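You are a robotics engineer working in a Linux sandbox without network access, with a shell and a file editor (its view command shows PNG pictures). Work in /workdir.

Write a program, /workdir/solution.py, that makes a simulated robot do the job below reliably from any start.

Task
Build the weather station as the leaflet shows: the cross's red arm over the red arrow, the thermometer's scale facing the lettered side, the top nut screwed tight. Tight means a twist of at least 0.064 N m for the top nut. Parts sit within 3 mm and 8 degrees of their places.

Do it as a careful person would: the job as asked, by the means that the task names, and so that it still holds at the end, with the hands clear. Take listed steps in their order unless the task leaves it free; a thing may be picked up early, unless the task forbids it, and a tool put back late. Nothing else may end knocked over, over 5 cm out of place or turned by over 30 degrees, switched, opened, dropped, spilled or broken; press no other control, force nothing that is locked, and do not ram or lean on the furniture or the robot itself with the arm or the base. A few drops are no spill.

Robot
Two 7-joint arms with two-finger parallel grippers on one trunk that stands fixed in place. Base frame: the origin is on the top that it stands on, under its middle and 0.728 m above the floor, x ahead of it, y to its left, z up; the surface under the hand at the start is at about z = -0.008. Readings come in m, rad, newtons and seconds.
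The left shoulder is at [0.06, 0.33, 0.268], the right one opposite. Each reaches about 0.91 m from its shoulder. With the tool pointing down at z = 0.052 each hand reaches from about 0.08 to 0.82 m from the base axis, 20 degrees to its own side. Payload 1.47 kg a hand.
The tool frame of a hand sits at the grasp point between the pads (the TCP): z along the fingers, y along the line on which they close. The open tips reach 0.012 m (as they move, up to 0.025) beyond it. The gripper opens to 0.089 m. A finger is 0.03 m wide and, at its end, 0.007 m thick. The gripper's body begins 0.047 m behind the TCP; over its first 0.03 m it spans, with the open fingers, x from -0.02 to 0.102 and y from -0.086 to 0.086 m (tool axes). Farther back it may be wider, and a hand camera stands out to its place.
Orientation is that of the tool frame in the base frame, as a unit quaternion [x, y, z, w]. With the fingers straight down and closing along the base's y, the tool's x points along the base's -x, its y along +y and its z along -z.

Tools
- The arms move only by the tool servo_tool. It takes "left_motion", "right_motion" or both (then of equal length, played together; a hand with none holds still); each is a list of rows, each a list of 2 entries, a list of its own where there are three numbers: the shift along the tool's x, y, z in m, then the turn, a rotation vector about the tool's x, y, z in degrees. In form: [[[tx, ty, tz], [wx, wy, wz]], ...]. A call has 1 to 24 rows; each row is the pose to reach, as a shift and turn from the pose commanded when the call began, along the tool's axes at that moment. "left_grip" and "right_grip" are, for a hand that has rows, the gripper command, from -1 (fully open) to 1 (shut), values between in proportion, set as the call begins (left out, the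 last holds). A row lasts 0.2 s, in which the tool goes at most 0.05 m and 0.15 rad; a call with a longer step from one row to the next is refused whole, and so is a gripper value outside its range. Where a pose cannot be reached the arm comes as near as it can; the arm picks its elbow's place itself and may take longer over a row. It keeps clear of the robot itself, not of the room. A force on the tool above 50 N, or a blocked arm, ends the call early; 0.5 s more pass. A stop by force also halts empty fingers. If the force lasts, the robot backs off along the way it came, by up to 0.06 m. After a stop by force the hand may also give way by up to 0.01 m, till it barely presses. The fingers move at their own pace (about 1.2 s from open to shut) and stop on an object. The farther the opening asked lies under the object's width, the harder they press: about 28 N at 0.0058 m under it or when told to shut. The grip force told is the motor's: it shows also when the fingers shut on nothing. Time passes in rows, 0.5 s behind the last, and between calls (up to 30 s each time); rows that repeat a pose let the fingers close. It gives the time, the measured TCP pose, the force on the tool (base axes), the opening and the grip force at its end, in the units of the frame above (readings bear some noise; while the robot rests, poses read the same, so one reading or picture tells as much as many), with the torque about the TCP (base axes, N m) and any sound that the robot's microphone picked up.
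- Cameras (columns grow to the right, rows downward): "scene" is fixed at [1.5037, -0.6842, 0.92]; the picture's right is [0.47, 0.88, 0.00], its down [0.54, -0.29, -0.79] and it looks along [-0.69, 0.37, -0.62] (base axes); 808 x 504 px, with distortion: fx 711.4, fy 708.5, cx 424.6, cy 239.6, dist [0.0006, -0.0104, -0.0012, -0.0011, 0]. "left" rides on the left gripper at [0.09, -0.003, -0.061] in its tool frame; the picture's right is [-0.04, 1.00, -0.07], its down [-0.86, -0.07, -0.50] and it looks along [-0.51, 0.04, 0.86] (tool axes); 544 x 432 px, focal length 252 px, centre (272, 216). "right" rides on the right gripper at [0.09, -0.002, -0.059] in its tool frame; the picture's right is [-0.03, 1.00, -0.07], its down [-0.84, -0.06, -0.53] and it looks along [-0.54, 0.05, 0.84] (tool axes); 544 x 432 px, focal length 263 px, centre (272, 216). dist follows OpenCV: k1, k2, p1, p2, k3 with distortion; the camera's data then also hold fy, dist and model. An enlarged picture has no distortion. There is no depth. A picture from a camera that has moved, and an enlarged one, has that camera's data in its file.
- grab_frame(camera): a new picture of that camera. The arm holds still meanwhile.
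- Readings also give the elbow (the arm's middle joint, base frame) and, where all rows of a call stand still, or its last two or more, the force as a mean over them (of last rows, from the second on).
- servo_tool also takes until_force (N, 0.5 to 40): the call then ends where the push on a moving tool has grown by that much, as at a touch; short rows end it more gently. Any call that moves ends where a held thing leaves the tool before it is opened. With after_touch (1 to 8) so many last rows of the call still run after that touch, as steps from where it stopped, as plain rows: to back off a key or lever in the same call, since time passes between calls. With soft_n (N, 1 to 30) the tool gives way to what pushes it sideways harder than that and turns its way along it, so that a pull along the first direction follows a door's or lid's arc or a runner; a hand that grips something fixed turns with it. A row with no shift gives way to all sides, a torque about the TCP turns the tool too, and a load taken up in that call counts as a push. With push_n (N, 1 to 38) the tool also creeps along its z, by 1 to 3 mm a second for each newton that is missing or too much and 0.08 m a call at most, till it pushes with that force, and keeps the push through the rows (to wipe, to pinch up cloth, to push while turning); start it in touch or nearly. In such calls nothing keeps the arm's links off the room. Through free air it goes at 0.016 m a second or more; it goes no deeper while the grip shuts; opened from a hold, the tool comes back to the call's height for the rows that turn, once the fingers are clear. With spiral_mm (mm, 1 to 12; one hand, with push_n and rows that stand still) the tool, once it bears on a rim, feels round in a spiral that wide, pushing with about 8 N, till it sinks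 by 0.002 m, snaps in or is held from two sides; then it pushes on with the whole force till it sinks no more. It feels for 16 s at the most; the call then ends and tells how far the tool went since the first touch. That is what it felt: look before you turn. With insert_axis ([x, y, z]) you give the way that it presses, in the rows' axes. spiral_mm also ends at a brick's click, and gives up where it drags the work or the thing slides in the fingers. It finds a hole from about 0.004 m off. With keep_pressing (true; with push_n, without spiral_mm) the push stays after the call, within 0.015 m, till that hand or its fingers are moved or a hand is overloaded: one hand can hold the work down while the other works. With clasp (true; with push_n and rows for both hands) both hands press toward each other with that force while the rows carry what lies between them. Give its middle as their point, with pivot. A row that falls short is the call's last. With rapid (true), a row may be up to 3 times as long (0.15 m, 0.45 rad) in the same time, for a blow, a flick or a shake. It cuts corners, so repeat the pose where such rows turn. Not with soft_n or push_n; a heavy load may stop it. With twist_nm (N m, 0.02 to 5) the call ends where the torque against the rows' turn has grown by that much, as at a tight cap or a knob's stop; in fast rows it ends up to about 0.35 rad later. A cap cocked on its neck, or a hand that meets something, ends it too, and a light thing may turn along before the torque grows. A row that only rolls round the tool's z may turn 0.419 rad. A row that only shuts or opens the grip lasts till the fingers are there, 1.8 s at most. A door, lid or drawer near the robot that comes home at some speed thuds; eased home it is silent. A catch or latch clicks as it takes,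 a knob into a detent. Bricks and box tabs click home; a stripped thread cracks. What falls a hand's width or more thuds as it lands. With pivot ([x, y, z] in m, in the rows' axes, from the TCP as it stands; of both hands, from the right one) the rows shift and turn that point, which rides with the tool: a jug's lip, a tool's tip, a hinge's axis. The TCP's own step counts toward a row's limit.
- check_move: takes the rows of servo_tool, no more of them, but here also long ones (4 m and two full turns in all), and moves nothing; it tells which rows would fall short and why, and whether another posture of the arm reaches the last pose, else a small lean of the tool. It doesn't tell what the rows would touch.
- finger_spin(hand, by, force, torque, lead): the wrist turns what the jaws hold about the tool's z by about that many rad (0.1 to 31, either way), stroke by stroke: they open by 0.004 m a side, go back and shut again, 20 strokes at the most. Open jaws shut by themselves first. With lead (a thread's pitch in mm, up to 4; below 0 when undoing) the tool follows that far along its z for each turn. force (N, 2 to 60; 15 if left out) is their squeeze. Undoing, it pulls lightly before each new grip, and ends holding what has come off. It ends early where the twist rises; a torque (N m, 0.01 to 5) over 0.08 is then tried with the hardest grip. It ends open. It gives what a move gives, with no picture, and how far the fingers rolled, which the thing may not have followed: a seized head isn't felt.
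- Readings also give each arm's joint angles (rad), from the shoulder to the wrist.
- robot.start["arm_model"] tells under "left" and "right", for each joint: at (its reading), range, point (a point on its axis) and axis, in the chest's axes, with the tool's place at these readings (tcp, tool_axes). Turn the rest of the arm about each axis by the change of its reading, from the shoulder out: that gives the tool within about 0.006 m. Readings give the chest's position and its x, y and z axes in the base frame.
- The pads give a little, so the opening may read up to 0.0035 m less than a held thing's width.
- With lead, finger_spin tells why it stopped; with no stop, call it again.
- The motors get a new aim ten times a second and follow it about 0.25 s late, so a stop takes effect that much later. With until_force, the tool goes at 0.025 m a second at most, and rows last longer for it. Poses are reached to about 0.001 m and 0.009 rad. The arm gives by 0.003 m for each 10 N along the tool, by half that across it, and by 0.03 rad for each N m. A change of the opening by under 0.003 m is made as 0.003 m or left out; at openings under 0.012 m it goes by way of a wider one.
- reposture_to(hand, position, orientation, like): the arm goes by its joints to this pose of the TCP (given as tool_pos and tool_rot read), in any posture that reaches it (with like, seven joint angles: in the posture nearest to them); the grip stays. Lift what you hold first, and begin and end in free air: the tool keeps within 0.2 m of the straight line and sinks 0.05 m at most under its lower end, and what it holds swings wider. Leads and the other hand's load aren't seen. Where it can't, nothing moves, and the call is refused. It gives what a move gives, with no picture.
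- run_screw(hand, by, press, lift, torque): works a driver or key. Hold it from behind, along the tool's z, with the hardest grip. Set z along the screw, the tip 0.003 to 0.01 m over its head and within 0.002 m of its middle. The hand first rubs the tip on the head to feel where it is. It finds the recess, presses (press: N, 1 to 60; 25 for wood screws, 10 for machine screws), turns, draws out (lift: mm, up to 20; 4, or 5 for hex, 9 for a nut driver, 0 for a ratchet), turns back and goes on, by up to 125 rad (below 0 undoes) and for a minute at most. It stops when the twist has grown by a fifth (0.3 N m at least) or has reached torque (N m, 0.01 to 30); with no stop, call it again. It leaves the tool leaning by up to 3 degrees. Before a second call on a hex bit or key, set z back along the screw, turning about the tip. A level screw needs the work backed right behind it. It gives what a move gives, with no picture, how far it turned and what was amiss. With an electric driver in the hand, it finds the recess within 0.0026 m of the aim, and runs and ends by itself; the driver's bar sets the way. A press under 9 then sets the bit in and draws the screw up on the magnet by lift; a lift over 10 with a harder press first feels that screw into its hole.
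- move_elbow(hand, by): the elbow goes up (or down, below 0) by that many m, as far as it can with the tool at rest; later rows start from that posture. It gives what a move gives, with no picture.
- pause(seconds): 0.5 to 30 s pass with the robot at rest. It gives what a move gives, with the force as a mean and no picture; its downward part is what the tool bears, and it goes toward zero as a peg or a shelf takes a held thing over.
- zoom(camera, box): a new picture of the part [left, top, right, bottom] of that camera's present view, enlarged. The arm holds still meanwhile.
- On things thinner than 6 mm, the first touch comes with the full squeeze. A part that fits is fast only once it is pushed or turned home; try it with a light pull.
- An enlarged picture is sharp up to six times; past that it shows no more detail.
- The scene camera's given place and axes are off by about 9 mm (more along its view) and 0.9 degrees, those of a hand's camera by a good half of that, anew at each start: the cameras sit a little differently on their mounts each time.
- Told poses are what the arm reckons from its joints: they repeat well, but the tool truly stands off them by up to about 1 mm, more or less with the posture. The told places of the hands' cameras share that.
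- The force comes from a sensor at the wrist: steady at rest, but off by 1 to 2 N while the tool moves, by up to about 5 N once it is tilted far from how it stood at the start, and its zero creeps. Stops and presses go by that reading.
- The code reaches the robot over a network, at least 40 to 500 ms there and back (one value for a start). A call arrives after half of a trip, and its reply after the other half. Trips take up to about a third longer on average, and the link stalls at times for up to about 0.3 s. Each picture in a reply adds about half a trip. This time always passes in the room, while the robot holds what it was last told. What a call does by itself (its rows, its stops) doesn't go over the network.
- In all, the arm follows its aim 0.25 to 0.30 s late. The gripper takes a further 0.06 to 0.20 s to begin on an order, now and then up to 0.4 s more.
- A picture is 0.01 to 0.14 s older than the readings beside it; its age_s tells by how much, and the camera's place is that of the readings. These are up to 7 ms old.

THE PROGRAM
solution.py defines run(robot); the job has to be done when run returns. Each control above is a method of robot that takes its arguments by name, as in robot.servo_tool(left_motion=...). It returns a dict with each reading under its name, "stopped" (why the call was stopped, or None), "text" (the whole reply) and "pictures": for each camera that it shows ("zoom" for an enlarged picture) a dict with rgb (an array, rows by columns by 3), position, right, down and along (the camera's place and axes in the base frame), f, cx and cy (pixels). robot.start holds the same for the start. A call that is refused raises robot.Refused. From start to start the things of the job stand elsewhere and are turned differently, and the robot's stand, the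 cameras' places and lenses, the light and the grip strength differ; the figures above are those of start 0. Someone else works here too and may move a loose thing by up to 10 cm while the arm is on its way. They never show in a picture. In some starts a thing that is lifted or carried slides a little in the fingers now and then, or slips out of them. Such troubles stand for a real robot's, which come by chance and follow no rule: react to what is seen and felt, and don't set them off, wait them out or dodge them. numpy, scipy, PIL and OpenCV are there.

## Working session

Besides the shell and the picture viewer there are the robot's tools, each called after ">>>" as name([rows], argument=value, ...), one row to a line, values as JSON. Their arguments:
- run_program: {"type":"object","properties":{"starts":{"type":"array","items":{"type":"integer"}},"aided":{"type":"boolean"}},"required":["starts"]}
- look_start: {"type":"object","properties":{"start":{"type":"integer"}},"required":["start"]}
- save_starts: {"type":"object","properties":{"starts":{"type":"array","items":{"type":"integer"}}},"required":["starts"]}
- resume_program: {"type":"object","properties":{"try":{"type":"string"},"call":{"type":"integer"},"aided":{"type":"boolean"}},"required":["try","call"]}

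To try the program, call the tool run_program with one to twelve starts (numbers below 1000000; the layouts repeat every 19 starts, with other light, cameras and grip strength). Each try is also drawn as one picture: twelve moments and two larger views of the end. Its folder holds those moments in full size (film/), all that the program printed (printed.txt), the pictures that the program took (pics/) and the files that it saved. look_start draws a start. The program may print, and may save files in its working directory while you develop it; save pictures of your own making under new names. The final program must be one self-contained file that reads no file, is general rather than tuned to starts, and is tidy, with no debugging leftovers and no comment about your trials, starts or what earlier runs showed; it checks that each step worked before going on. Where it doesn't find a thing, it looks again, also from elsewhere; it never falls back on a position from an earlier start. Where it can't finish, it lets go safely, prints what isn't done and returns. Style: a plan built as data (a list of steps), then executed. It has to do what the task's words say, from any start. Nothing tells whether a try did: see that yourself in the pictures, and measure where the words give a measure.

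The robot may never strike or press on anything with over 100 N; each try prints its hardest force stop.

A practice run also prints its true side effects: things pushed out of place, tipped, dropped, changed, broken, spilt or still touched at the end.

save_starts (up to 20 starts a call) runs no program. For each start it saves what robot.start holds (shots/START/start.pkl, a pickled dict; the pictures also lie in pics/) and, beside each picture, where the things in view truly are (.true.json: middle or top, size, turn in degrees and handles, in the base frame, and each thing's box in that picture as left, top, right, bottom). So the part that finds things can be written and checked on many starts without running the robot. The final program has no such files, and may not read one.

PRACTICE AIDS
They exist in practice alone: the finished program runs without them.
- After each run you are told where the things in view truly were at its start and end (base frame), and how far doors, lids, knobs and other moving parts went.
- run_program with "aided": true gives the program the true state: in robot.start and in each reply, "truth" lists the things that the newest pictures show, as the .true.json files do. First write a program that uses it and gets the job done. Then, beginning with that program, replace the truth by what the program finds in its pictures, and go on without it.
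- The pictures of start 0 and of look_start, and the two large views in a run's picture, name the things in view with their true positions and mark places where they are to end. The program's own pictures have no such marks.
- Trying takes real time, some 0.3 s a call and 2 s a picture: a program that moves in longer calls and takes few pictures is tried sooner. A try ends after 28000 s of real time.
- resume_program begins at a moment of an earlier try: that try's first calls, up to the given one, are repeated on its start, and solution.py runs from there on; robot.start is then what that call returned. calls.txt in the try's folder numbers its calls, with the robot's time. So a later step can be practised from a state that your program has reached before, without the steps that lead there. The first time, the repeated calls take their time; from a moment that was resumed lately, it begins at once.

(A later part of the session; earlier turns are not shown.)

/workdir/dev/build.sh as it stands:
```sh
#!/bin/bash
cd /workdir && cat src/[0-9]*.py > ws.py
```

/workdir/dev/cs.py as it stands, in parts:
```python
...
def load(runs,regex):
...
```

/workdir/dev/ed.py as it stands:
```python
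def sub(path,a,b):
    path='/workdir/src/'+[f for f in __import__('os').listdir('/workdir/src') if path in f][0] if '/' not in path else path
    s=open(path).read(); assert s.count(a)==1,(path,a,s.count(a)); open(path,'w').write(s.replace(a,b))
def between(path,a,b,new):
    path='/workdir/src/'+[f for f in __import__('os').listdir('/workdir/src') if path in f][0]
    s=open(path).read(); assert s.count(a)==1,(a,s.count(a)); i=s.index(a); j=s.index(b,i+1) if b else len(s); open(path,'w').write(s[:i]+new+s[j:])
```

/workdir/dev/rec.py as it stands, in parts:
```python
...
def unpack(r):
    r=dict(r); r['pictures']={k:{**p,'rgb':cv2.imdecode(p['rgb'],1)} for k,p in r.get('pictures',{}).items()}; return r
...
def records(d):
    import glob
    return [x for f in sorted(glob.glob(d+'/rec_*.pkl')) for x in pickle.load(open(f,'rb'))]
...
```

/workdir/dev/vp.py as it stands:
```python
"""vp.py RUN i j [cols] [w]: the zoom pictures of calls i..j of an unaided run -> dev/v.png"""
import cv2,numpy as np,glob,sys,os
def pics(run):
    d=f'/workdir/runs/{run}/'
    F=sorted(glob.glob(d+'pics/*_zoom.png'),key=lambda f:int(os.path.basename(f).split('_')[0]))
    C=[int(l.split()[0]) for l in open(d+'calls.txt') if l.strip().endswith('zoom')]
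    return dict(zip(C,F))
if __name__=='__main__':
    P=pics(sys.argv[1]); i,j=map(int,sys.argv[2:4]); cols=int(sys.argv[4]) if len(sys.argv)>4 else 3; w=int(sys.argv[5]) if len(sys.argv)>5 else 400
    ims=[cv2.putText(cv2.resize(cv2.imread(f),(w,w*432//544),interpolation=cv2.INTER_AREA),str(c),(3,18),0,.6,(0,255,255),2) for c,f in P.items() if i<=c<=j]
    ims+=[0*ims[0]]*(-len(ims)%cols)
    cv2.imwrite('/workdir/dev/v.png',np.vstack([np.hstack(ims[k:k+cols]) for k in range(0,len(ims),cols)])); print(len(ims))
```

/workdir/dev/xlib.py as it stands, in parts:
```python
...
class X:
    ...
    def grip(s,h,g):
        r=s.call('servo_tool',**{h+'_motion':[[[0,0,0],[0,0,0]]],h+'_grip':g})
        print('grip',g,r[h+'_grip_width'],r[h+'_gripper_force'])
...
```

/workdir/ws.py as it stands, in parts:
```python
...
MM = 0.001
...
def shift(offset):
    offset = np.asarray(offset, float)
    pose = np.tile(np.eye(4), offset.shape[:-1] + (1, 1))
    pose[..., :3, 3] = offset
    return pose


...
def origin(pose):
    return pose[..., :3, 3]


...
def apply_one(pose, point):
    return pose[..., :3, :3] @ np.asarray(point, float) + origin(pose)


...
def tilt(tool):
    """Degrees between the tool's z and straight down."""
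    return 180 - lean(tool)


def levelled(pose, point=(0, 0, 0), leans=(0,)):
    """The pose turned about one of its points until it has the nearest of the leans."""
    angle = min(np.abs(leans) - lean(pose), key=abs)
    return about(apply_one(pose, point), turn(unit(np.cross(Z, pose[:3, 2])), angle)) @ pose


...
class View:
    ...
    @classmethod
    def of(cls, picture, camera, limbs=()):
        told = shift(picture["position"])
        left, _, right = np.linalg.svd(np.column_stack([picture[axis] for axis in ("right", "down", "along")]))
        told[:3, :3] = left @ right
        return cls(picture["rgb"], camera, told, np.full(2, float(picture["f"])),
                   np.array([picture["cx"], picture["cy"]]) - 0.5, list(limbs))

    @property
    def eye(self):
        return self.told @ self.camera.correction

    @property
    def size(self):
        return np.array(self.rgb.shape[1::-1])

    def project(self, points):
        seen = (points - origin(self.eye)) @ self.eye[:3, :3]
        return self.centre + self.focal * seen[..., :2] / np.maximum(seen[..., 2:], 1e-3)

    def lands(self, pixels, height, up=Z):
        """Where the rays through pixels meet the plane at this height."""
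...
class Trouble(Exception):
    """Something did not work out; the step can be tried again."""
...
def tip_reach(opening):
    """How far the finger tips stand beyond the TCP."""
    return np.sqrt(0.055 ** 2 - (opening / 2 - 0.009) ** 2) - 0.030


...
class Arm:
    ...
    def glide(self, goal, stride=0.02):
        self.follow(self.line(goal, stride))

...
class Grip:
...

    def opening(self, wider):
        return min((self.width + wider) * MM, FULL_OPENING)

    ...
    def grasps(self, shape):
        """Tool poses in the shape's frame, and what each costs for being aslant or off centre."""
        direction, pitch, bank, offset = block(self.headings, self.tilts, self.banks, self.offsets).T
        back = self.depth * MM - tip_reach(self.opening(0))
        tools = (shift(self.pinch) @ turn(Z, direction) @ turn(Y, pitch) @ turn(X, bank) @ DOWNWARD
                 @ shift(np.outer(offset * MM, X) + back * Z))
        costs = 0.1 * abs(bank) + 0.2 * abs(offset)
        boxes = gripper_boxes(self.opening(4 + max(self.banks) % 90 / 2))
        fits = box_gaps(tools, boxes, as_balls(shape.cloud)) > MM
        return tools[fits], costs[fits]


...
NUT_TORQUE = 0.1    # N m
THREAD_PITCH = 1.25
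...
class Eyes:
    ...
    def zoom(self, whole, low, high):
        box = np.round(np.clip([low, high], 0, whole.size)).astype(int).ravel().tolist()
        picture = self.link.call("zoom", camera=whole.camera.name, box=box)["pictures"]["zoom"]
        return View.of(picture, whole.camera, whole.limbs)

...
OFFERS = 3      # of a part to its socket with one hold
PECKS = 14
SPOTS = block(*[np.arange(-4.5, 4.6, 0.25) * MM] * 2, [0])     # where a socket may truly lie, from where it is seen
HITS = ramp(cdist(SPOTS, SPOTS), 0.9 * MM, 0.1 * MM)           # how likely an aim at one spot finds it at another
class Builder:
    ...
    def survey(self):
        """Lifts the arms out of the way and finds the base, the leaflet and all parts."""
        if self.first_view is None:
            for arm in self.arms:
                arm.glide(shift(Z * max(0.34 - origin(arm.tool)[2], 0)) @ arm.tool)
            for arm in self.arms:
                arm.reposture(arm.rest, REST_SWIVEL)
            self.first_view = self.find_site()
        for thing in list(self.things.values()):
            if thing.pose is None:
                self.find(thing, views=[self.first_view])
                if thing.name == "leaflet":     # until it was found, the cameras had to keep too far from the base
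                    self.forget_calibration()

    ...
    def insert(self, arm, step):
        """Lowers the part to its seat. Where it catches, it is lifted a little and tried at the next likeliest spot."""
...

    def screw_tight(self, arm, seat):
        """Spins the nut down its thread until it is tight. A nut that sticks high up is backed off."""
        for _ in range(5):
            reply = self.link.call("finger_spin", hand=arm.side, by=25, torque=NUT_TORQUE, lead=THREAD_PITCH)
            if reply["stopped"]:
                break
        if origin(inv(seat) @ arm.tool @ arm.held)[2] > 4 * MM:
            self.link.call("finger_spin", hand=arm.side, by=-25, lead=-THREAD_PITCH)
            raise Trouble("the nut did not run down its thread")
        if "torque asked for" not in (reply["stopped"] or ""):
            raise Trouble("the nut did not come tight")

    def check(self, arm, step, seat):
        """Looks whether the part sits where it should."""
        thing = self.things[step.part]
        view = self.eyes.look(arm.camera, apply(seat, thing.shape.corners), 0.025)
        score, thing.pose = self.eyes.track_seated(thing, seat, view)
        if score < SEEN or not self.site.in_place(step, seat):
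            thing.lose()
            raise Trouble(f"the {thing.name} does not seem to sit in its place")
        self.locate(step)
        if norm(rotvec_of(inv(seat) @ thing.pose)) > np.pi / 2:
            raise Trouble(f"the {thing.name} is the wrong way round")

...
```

```bash
cd /workdir; for f in runs/03[2-9]_*/printed.txt runs/04[34]_*/printed.txt; do awk -v f=$(basename $(dirname $f)) '/left the tool/{n++} /is in its place/{if(n) s=s" "$2"x"n; n=0} END{if(s) printf "%s:%s; ", substr(f,10), s}' $f; done; echo; grep -n "finger_spin" runs/044_start478/calls.txt | cut -d: -f2 | tr '\n' ';'
```

```text
418: tubex1; 433: vanex1; 435: crossx1; 436: crossx1; 449: crossx1 tubex2 funnelx1; 455: tubex3 funnelx1; 458: upperx1; 460: crossx1 tubex1 funnelx1; 464: vanex2; 465: crossx1; 466: crossx1; 467: vanex1; 468: vanex1 tubex1; 478: crossx2; 479: crossx3 tubex1; 480: crossx3; 
339 831.0 s finger_spin;340 872.2 s finger_spin;341 874.3 s finger_spin;361 981.2 s finger_spin;362 1034.1 s finger_spin;381 1126.1 s finger_spin;382 1167.5 s finger_spin;401 1247.0 s finger_spin;
```

```bash
cd /workdir; awk '$1>=322 && $1<=405 {printf "%s:%s%d ", $1, substr($4,1,1), $2}' runs/044_start478/calls.txt; dev/py vp.py 044_start478 322 405 6 210
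```

```text
322:s741 323:z741 324:s744 325:z744 326:s746 327:s747 328:s749 329:s752 330:s757 331:z757 332:z757 333:z757 334:s760 335:z760 336:s761 337:s763 338:s767 339:f831 340:f872 341:f874 342:s875 343:s877 344:s882 345:r883 346:s887 347:z888 348:s892 349:s896 350:z896 351:s898 352:z898 353:s908 354:s911 355:z911 356:s914 357:z914 358:s916 359:s918 360:s920 361:f981 362:f1034 363:s1035 364:s1036 365:s1040 366:s1043 367:z1043 368:s1047 369:s1051 370:z1051 371:s1053 372:z1053 373:s1062 374:s1067 375:z1067 376:s1070 377:z1070 378:s1072 379:s1074 380:s1075 381:f1126 382:f1167 383:s1168 384:s1170 385:s1173 386:s1176 387:z1176 388:s1180 389:s1184 390:z1184 391:s1187 392:z1187 393:s1196 394:s1200 395:z1200 396:s1203 397:z1203 398:s1205 399:s1207 400:s1209 401:f1247 402:s1247 403:s1249 404:z1249 405:r1254 24
```

View /workdir/dev/v.png

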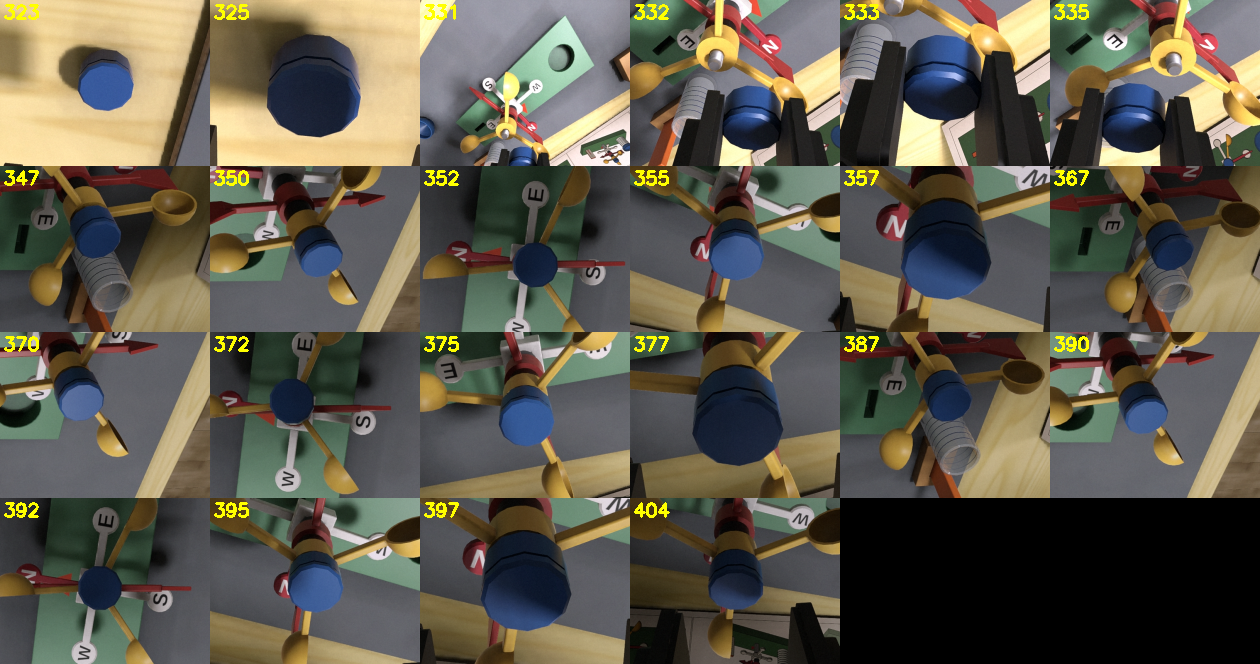

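```bash
cd /workdir; grep -h "letgo nut" runs/0[234]*/out.txt | sed -E 's/.*ERR\([^ ]+ [^ ]+ ([^)]+)\).*/\1/' | sort -n | tr '\n' ' '; echo; grep -h -B3 -A2 "finger_spin" runs/040_start455/out.txt | cut -c1-250; for d in runs/04[34]_*; do awk '/finger_spin/{printf "%d+", $2-p} {p=$2}' $d/calls.txt; printf " "; done; echo; python3 - <<'E'
import json,sys; sys.path.insert(0,'/workdir/dev'); import vp
P=vp.pics('044_start478')
for c in (335,357,377,397,404): print(c,json.load(open(P[c][:-4]+'.json'))['position'])
E
```

```text
-1.8 -0.9 -0.9 -0.8 -0.7 -0.7 -0.6 -0.6 -0.2 -0.1 -0.1 0.1 0.1 0.1 0.1 0.2 0.2 0.2 0.3 0.3 0.3 0.3 0.3 0.4 0.4 0.4 0.4 0.4 0.4 0.4 0.4 0.5 0.5 0.5 0.5 0.5 0.5 0.5 0.5 0.6 0.6 0.6 0.6 0.7 0.7 0.7 0.7 0.8 0.8 0.8 0.9 1.0 1.0 1.0 1.0 1.0 1.0 1.1 1.1 1.1 1.1 1.2 1.2 1.2 1.2 1.4 1.6 1.7 1.7 1.9 2.0 2.5 2.6 2.6 2.8 3.0 3.2 4.1 4.4 4.6 6.2 155.8 159.1 175.0 
[ 220 t548 c70] load nut 0.94 (-0.0 -0.4 -0.0) (0.0 0.5 -0.0) ERR(0.9 -0.6 0.8) yaw-0 tilt0/0 w 0.0253 26.8
[ 222 t552 c70] socket mast (0.2 -0.2 0.6) (0.1 0.4 -0.3) ERR(1.0 -1.0 1.0) yaw-1 tilt0/0
      touches (-0.4 -0.1 -1.4)
[ 226 t623 c70]    finger_spin {}  [0.5171, -0.0359, 0.1869] [0.0, -0.2, -0.1] ['fingers rolled: 16.755']
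[ 227 t687 c70]    finger_spin {}  [0.5162, -0.0353, 0.1836] [0.4, -0.7, 0.2] ['fingers rolled: 15.882']
[ 228 t723 c70]    finger_spin {} the twist at the wrist rose to the torque asked for [0.5157, -0.0357, 0.1821] [-0.2, -0.6, 0.3] ['fingers rolled: 4.957']
[ 229 t724 c70] letgo nut l1 t1 ERR(2.6 0.5 0.3) yaw-4 tilt1/0
[ 231 t726 c70] seated nut 0.97 (-2.0 -0.0 -0.0) (-0.5 0.1 24.6) ERR(1.0 -1.0 1.9) yaw0 tilt1/0
63+63+35+ 64+61+24+ 66+61+23+ 63+62+34+ 63+60+24+ 65+61+23+ 66+61+23+ 63+60+25+ 67+62+35+ 65+63+24+ 62+61+35+ 65+63+23+ 65+63+23+ 64+62+35+ 65+62+24+ 63+62+35+ 62+61+36+ 62+62+35+ 65+62+23+ 65+62+34+ 64+61+23+ 64+41+2+60+52+50+41+37+ 62+61+36+ 65+61+23+ 
335 [0.5611, -0.0784, 0.2886]
357 [0.578, 0.0043, 0.2844]
377 [0.5695, -0.0327, 0.2869]
397 [0.5806, -0.0047, 0.2819]
404 [0.5946, -0.0146, 0.2741]
```

```bash
cd /workdir; cat > solution.py <<'E'
def show(r):
    print(r.get('stopped'),r['time'],r['left_tool_pos'],r['left_ft_force'],r['left_ft_torque'],r['left_grip_width'],r['left_joint angles'][6],[l[-120:] for l in r['text'].split('\n') if 'rolled' in l or 'sound' in l],[(t['centre'],t['tilt']) for t in r.get('truth',[]) if t['name']=='top nut'])
def run(robot):
    show(robot.start); show(robot.zoom(camera='left',box=[100,100,400,400]))
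    for i in range(3):
        r=robot.finger_spin(hand='left',by=25,torque=.1,lead=1.25); show(r); show(robot.zoom(camera='left',box=[100,100,400,400]))
E
```

```text
(no output)
```

>>> resume_program(try="044_start478", call=338, aided=true)

```text
start 478: the program crashed; ended at 767 s after 1 calls; force stops 0; side effects: wx knob is still touched; picture: runs/045_start478/film.png
truly, at the start (base frame, m): mast middle [0.371, -0.204, 0.086], turned 178.0 degrees; direction cross middle [0.312, -0.372, 0.015], turned -133.0 degrees; spacer middle [0.402, -0.161, 0.015], turned 122.0 degrees; wind vane middle [0.549, -0.426, 0.02], turned -34.0 degrees; spacer middle [0.338, 0.25, 0.006], turned 129.0 degrees; wind cup rotor middle [0.685, 0.348, 0.02], turned -18.0 degrees; rain tube middle [0.438, 0.121, 0.044], turned -79.0 degrees; rain funnel middle [0.618, 0.182, 0.022], turned -42.0 degrees; thermometer middle [0.438, 0.185, 0.056], turned -100.0 degrees; top nut middle [0.571, 0.414, 0.006], turned -115.0 degrees; leaflet middle [0.197, -0.021, 0.13], turned 88.0 degrees; weather station base middle [0.494, -0.022, 0.021], turned 80.0 degrees; grey work board middle [0.513, -0.025, 0.012], turned 80.0 degrees
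truly, at the end (base frame, m): mast middle [0.493, -0.022, 0.092], turned -99.0 degrees; direction cross middle [0.493, -0.022, 0.085], turned 81.0 degrees; spacer middle [0.493, -0.022, 0.132], turned 134.0 degrees; wind vane middle [0.494, -0.022, 0.121], turned -1.0 degrees; spacer middle [0.493, -0.022, 0.101], turned 105.0 degrees; wind cup rotor middle [0.501, -0.033, 0.154], turned -56.0 degrees; rain tube middle [0.438, 0.121, 0.044], turned -79.0 degrees; rain funnel middle [0.618, 0.182, 0.022], turned -42.0 degrees; thermometer middle [0.438, 0.185, 0.056], turned -100.0 degrees; top nut middle [0.493, -0.021, 0.173], turned -159.0 degrees; weather station base middle [0.494, -0.022, 0.021], turned 80.0 degrees; grey work board middle [0.513, -0.025, 0.012], turned 80.0 degrees; leaflet middle [0.197, -0.021, 0.13], turned 88.0 degrees
stopped in row 17 (left hand): the force on the tool changed by as much as was asked; the commanded pose now lies on the row's line, as far along as the tool got 767.0 [0.4935, -0.0208, 0.1985] [0.2, 0.1, -0.8] [0.06, -0.03, -0.02] 0.0253 -0.412 [] [([0.493, -0.021, 0.173], 1)]
Traceback (most recent call last):
  File "solution.py", line 4, in run
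    show(robot.start); show(robot.zoom(camera='left',box=[100,100,400,400]))
                       ~~~~^^^^^^^^^^^^^^^^^^^^^^^^^^^^^^^^^^^^^^^^^^^^^^^^^
  File "solution.py", line 2, in show
    print(r.get('stopped'),r['time'],r['left_tool_pos'],r['left_ft_force'],r['left_ft_torque'],r['left_grip_width'],r['left_joint angles'][6],[l[-120:] for l in r['text'].split('\n') if 'rolled' in l or 'sound' in l],[(t['centre'],t['tilt']) for t in r.get('truth',[]) if t['name']=='top nut'])
                           ~^^^^^^^^
KeyError: 'time'
```

```bash
cd /workdir; cat > solution.py <<'E'
def show(robot,r):
    z=robot.zoom(camera='left',box=[100,100,400,400])
    print(r.get('stopped'),r['time'],r['left_tool_pos'],r['left_tool_rot'],r['left_ft_force'],r['left_ft_torque'],r['left_grip_width'],r['left_joint angles'][6],[l[-120:] for l in r['text'].split('\n') if 'rolled' in l or 'sound' in l],[(t['centre'],t['tilt']) for t in z.get('truth',[]) if t['name']=='top nut'])
def run(robot):
    show(robot,robot.start)
    for i in range(4):
        show(robot,robot.finger_spin(hand='left',by=25,torque=.1,lead=1.25))
E
cp solution.py dev/exp9.py
```

```text
(no output)
```

>>> resume_program(try="044_start478", call=338, aided=true)

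```text
start 478: the program ran to its end; ended at 838 s after 9 calls; force stops 0; side effects: wx knob is still touched; picture: runs/046_start478/film.png
truly, at the start (base frame, m): mast middle [0.371, -0.204, 0.086], turned 178.0 degrees; direction cross middle [0.312, -0.372, 0.015], turned -133.0 degrees; spacer middle [0.402, -0.161, 0.015], turned 122.0 degrees; wind vane middle [0.549, -0.426, 0.02], turned -34.0 degrees; spacer middle [0.338, 0.25, 0.006], turned 129.0 degrees; wind cup rotor middle [0.685, 0.348, 0.02], turned -18.0 degrees; rain tube middle [0.438, 0.121, 0.044], turned -79.0 degrees; rain funnel middle [0.618, 0.182, 0.022], turned -42.0 degrees; thermometer middle [0.438, 0.185, 0.056], turned -100.0 degrees; top nut middle [0.571, 0.414, 0.006], turned -115.0 degrees; leaflet middle [0.197, -0.021, 0.13], turned 88.0 degrees; weather station base middle [0.494, -0.022, 0.021], turned 80.0 degrees; grey work board middle [0.513, -0.025, 0.012], turned 80.0 degrees
truly, at the end (base frame, m): mast middle [0.493, -0.024, 0.092], turned -100.0 degrees; direction cross middle [0.493, -0.024, 0.085], turned 81.0 degrees; spacer middle [0.492, -0.026, 0.132], turned 133.0 degrees; wind vane middle [0.493, -0.025, 0.121], turned -1.0 degrees; spacer middle [0.493, -0.025, 0.101], turned 105.0 degrees; wind cup rotor middle [0.5, -0.038, 0.154], turned -57.0 degrees; rain tube middle [0.438, 0.121, 0.044], turned -79.0 degrees; rain funnel middle [0.618, 0.182, 0.022], turned -42.0 degrees; thermometer middle [0.438, 0.185, 0.056], turned -100.0 degrees; top nut middle [0.492, -0.026, 0.17], turned -122.0 degrees; weather station base middle [0.494, -0.022, 0.021], turned 80.0 degrees; grey work board middle [0.514, -0.025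, 0.012], turned 80.0 degrees; leaflet middle [0.197, -0.021, 0.13], turned 88.0 degrees
stopped in row 17 (left hand): the force on the tool changed by as much as was asked; the commanded pose now lies on the row's line, as far along as the tool got 767.0 [0.4935, -0.0208, 0.1985] [0.889, -0.456, 0.026, 0.013] [0.2, 0.1, -0.8] [0.06, -0.03, -0.02] 0.0253 -0.412 [] [([0.493, -0.021, 0.173], 1)]
None 831.1 [0.49, -0.0142, 0.1989] [0.129, 0.991, -0.032, 0.017] [-0.3, -0.1, 0.1] [0.03, -0.05, -0.02] 0.038 -2.674 ['fingers rolled: 18.151'] [([0.494, -0.022, 0.17], 0)]
the grip shut on nothing 834.0 [0.4899, -0.0135, 0.2021] [0.129, 0.991, -0.032, 0.017] [-0.1, 0.1, 0.6] [0.01, -0.05, -0.01] 0.0 -2.676 ['fingers rolled: 0.0'] [([0.492, -0.026, 0.17], 2)]
the jaws are shut, and hold nothing 836.1 [0.4899, -0.0135, 0.2021] [0.129, 0.991, -0.032, 0.017] [0.0, -0.1, 0.5] [0.04, -0.03, -0.01] 0.0 -2.676 ['fingers rolled: 0.0'] [([0.492, -0.026, 0.17], 2)]
the jaws are shut, and hold nothing 838.3 [0.4899, -0.0135, 0.2021] [0.129, 0.991, -0.032, 0.017] [-0.2, -0.1, 0.5] [0.03, -0.05, -0.01] 0.0 -2.676 ['fingers rolled: 0.0'] [([0.492, -0.026, 0.17], 2)]
```

```bash
cd /workdir; export OMP_NUM_THREADS=1 OPENBLAS_NUM_THREADS=1; cp dev/solution_044.py solution.py; sed -n '/^def levelled/,/^$/p;/^DOWNWARD/p' src/10_geometry.py; sed -n '/    def glide/,/^$/p;/    def servo/,/^$/p;/    def line/,/^$/p;/    def holds/,/^$/p;/    def call/,/^$/p' src/40_arm.py; cat > /tmp/c.py <<'E'
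import rec
for n,k,r in rec.records('/workdir/runs/040_start455'):
    if n=='finger_spin': print({a:b for a,b in r.items() if not a.startswith(('left','right','chest')) and a not in('truth','text','pictures')})
E
dev/py /tmp/c.py
```

```text
def levelled(pose, point=(0, 0, 0), leans=(0,)):
    """The pose turned about one of its points until it has the nearest of the leans."""
    angle = min(np.abs(leans) - lean(pose), key=abs)
    return about(apply_one(pose, point), turn(unit(np.cross(Z, pose[:3, 2])), angle)) @ pose

    def call(self, control, **arguments):
        try:
            reply = getattr(self.robot, control)(**arguments)
        except self.robot.Refused as refusal:
            raise Trouble(f"{control} was refused: {refusal}") from refusal
        self.readings.update(reply)
        return reply

    def servo(self, poses, opening=None, **options):
        """Takes the tool through the poses, one for each row. Gives the reason for a stop, or None.
        Rows count from the pose last commanded, which the tool misses by a small lag."""
        steps = inv(self.tool @ self.lag) @ np.asarray(poses)
        rows = [[origin(step).tolist(), np.degrees(rotvec_of(step)).tolist()] for step in steps]
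        options[f"{self.side}_motion"] = rows
        if opening is not None:
            options[f"{self.side}_grip"] = float(np.clip(1 - 2 * opening / FULL_OPENING, -1, 1))
        stopped = self.link.call("servo_tool", **options)["stopped"]
        trust = 0 if stopped else 0.8 * ramp(norm(origin(steps[-1])), 0.1, 0)
        self.lag = blend(np.eye(4), inv(self.tool) @ poses[-1], trust)
        return stopped

    def line(self, goal, stride):
        """Poses from the one last commanded straight to the goal, a stride apart at most."""
        start = self.tool @ self.lag
        between = inv(start) @ goal
        count = int(max(norm(origin(between)) / stride, norm(rotvec_of(between)) / 0.1)) + 1
        return blend(start, goal, np.arange(1, count + 1) / count)

    def glide(self, goal, stride=0.02):
        self.follow(self.line(goal, stride))

    def holds(self, grip):
        return abs(self.opening - grip.opening(-1)) < 3 * MM and self.link.readings[f"{self.side}_gripper_force"] > 4

{'stopped': None, 'time': 623.2, 'fingers rolled': 16.755, 'strokes': 6}
{'stopped': None, 'time': 686.8, 'fingers rolled': 15.882, 'strokes': 6}
{'stopped': 'the twist at the wrist rose to the torque asked for', 'time': 722.8, 'fingers rolled': 4.957, 'strokes': 4}
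```

```bash
cd /workdir; cat > /tmp/e.py <<'E'
from ed import *
between('80_builder','    def screw_tight','    def check(','''    def screw_tight(self, arm, seat):
        """Spins the nut down its thread until it is tight. The hand strays as it spins, so it is set square over
        the nut again after each go. A nut that sticks high up is backed off."""
        foot = origin(inv(seat) @ arm.tool @ arm.held)
        for _ in range(15):
            reply = self.link.call("finger_spin", hand=arm.side, by=SPIN, torque=NUT_TORQUE, lead=THREAD_PITCH)
            foot[2] = max(foot[2] - reply["fingers rolled"] / (2 * np.pi) * THREAD_PITCH * MM, 0)
            if reply["stopped"]:
                break
            place = apply_one(seat, foot + arm.grip.pinch + arm.grip.setback * Z)
            arm.glide(shift(place - origin(arm.tool)) @ levelled(arm.tool, leans=(180,)), 0.002)
        if foot[2] > 4 * MM:
            self.link.call("finger_spin", hand=arm.side, by=-25, lead=-THREAD_PITCH)
            raise Trouble("the nut did not run down its thread")
        if "torque asked for" not in (reply["stopped"] or ""):
            raise Trouble("the nut did not come tight")

''')
sub('80_builder','PECKS = 14\n','PECKS = 14      # at a socket with the first offer\nSPIN = 5.5      # rad that the nut is turned in one go\n')
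sub('50_plan','''    def opening(self, wider):''','''    @property
    def setback(self):
        """The metres by which the tool's origin lies behind the pinched point."""
        return tip_reach(self.opening(0)) - self.depth * MM

    def opening(self, wider):''')
sub('50_plan','''        back = self.depth * MM - tip_reach(self.opening(0))
''','')
sub('50_plan','X) + back * Z))','X) - self.setback * Z))')
E
dev/py /tmp/e.py; bash dev/build.sh; awk 'length>120' src/*.py; cat > dev/exp10.py <<'E'
"""practice: screw_tight from a resumed moment at which the left hand holds the nut on the mast"""
import sys,pickle; sys.path.insert(0,'/workdir/dev'); sys.path.insert(0,'/workdir')
import rec,ws; from ws import *
def run(robot):
    now=robot.start; robot.start=rec.unpack(pickle.load(open('/workdir/runs/037_start421/rec_000.pkl','rb'))[0][2]); b=Builder(robot); b.link.readings.update(now)
    T={t['name']:np.array(t['centre']) for t in now['truth']}; arm=b.arms[0]; arm.load=b.things['nut']; arm.grip=arm.load.kind.grips[0]
    arm.held=inv(arm.tool)@shift(T['top nut']-.008*Z); seat=shift(T['mast']+.067*Z); print(origin(arm.held),tilt(arm.held),arm.grip.setback)
    o=b.link.call
    def call(c,**k):
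        r=o(c,**k)
        if c=='finger_spin':
            z=robot.zoom(camera='left',box=[100,100,400,400]); print('spin',r['stopped'],r['time'],r['fingers rolled'],r['strokes'],r['left_tool_pos'],tilt(arm.tool).round(1),[(t['centre'],t['tilt']) for t in z['truth'] if t['name']=='top nut'],end=' ')
        else: print('->',r['left_tool_pos'],tilt(arm.tool).round(1),arm.opening)
        return r
    b.link.call=call
    b.screw_tight(arm,seat); print(); b.link.call('finger_spin',hand='left',by=SPIN,torque=NUT_TORQUE,lead=THREAD_PITCH)
E
cp dev/exp10.py solution.py
```

```text
(no output)
```

>>> resume_program(try="044_start478", call=338, aided=true)

```text
start 478: the program ran to its end; ended at 967 s after 22 calls; force stops 0; side effects: none; picture: runs/047_start478/film.png
truly, at the start (base frame, m): mast middle [0.371, -0.204, 0.086], turned 178.0 degrees; direction cross middle [0.312, -0.372, 0.015], turned -133.0 degrees; spacer middle [0.402, -0.161, 0.015], turned 122.0 degrees; wind vane middle [0.549, -0.426, 0.02], turned -34.0 degrees; spacer middle [0.338, 0.25, 0.006], turned 129.0 degrees; wind cup rotor middle [0.685, 0.348, 0.02], turned -18.0 degrees; rain tube middle [0.438, 0.121, 0.044], turned -79.0 degrees; rain funnel middle [0.618, 0.182, 0.022], turned -42.0 degrees; thermometer middle [0.438, 0.185, 0.056], turned -100.0 degrees; top nut middle [0.571, 0.414, 0.006], turned -115.0 degrees; leaflet middle [0.197, -0.021, 0.13], turned 88.0 degrees; weather station base middle [0.494, -0.022, 0.021], turned 80.0 degrees; grey work board middle [0.513, -0.025, 0.012], turned 80.0 degrees
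truly, at the end (base frame, m): mast middle [0.494, -0.022, 0.092], turned -104.0 degrees; direction cross middle [0.494, -0.022, 0.085], turned 77.0 degrees; spacer middle [0.494, -0.023, 0.132], turned 130.0 degrees; wind vane middle [0.494, -0.022, 0.121], turned -5.0 degrees; spacer middle [0.494, -0.022, 0.1], turned 101.0 degrees; wind cup rotor middle [0.5, -0.035, 0.154], turned -60.0 degrees; rain tube middle [0.438, 0.121, 0.044], turned -79.0 degrees; rain funnel middle [0.618, 0.182, 0.022], turned -42.0 degrees; thermometer middle [0.438, 0.185, 0.056], turned -100.0 degrees; top nut middle [0.494, -0.022, 0.166], turned -163.0 degrees; weather station base middle [0.494, -0.022, 0.021], turned 80.0 degrees; grey work board middle [0.513, -0.025, 0.012], turned 80.0 degrees; leaflet middle [0.197, -0.021, 0.13], turned 88.0 degrees
[-0.0020766   0.00054282  0.03343551] 3.3330152863145486 0.01987201016911992
spin None 787.0 5.498 3 [0.4901, -0.0173, 0.1989] 3.9 [([0.494, -0.022, 0.172], 0)] -> [0.4926, -0.0214, 0.1945] 0.4 0.038
spin None 816.5 5.498 3 [0.4925, -0.0224, 0.1927] 0.6 [([0.494, -0.022, 0.171], 0)] -> [0.4926, -0.021, 0.1938] 0.4 0.038
spin None 845.8 5.498 3 [0.4938, -0.0218, 0.1919] 0.7 [([0.494, -0.022, 0.17], 0)] -> [0.4926, -0.0215, 0.1931] 0.6 0.038
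spin None 875.5 5.498 4 [0.4915, -0.0219, 0.1915] 1.1 [([0.494, -0.022, 0.169], 0)] -> [0.493, -0.0219, 0.1917] 0.4 0.0385
spin None 896.6 5.498 3 [0.4939, -0.0224, 0.1907] 0.4 [([0.494, -0.022, 0.168], 0)] -> [0.4925, -0.0211, 0.1898] 0.3 0.038
spin None 926.0 5.498 3 [0.4928, -0.0213, 0.189] 0.4 [([0.494, -0.022, 0.167], 0)] -> [0.4928, -0.0213, 0.189] 0.4 0.038
spin the twist at the wrist rose to the torque asked for 954.5 3.857 4 [0.493, -0.0218, 0.1881] 0.5 [([0.494, -0.022, 0.166], 0)] 
spin the twist at the wrist rose to the torque asked for 967.0 0.035 2 [0.4926, -0.0221, 0.1877] 0.5 [([0.494, -0.022, 0.166], 0)]
```

```bash
cd /workdir; cp ws.py solution.py; awk 'NR<60 {printf "%s:%s%d ", $1, substr($4,1,1), $2}' runs/044_start471/calls.txt; echo; grep -n -i "refus" runs/044_start471/calls.txt; grep -l "refused" runs/0[234]*/printed.txt runs/0[234]*/out.txt; sed -n '/    def reposture/,/^$/p' src/40_arm.py
```

```text
1:s1 2:s4 3:r8 4:s10 5:s11 6:r12 7:r17 8:z17 9:z18 10:z18 11:z18 12:z19 13:z19 14:z20 15:z20 16:z21 17:s55 18:s59 19:z60 20:s64 21:z65 22:r66 23:r67 24:r69 25:s73 26:z74 27:s78 28:z78 29:s86 30:s92 31:z92 32:s96 33:z97 34:s101 35:s105 36:z106 37:s136 38:r137 39:s142 40:z142 41:s146 42:z147 43:s151 44:z152 45:s156 46:z157 47:s165 48:s170 49:z170 50:s173 51:z173 52:s178 53:s182 54:z182 55:s192 56:s196 57:s200 58:s204 59:z204 
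runs/044_start471/printed.txt
    def reposture(self, tool, swivel):
        self.link.call("reposture_to", hand=self.side, position=origin(tool).tolist(),
                       orientation=Rotation.from_matrix(tool[:3, :3]).as_quat().tolist(),
                       like=self.postures(tool[None], swivel)[0][0].tolist())
```

```bash
cd /workdir; cat > /tmp/e.py <<'E'
from ed import *
sub('80_builder','max(0.34 - origin(arm.tool)[2], 0)','max(0.34 + 0.08 * self.site.daring - origin(arm.tool)[2], 0)')
E
dev/py /tmp/e.py; bash dev/build.sh; awk 'length>120' ws.py; cp ws.py solution.py; cp ws.py dev/solution_048.py; rm -rf src_bak_048; cp -r src src_bak_048; grep -n -i -E "truth|open\(|pickle|debug|trial|earlier|todo|print\(" solution.py; python3 - <<'E'
import ast,re,collections
s=open('/workdir/solution.py').read(); t=ast.parse(s)
names=[n.name for n in ast.walk(t) if isinstance(n,(ast.FunctionDef,ast.ClassDef))]+[x.id for n in t.body if isinstance(n,ast.Assign) for x in ast.walk(n.targets[0]) if isinstance(x,ast.Name)]+[a.asname or a.name for n in t.body if isinstance(n,(ast.Import,ast.ImportFrom)) for a in n.names]
print('unused',[n for n in set(names) if len(re.findall(r'\b'+n+r'\b',s))<2])
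E
```

```text
536:        def misses(trial):
537:            return np.concatenate([((patch.project(apply(place(trial, view), points)) - pixels) * normals).sum(1)
2256:                print(f"Trouble: {trouble}")
2272:                print(f"The {step.part} is in its place.")
2275:        print(f"Not fitted: {', '.join(undone)}." if undone else "The weather station is built.")
unused ['__add__']
```

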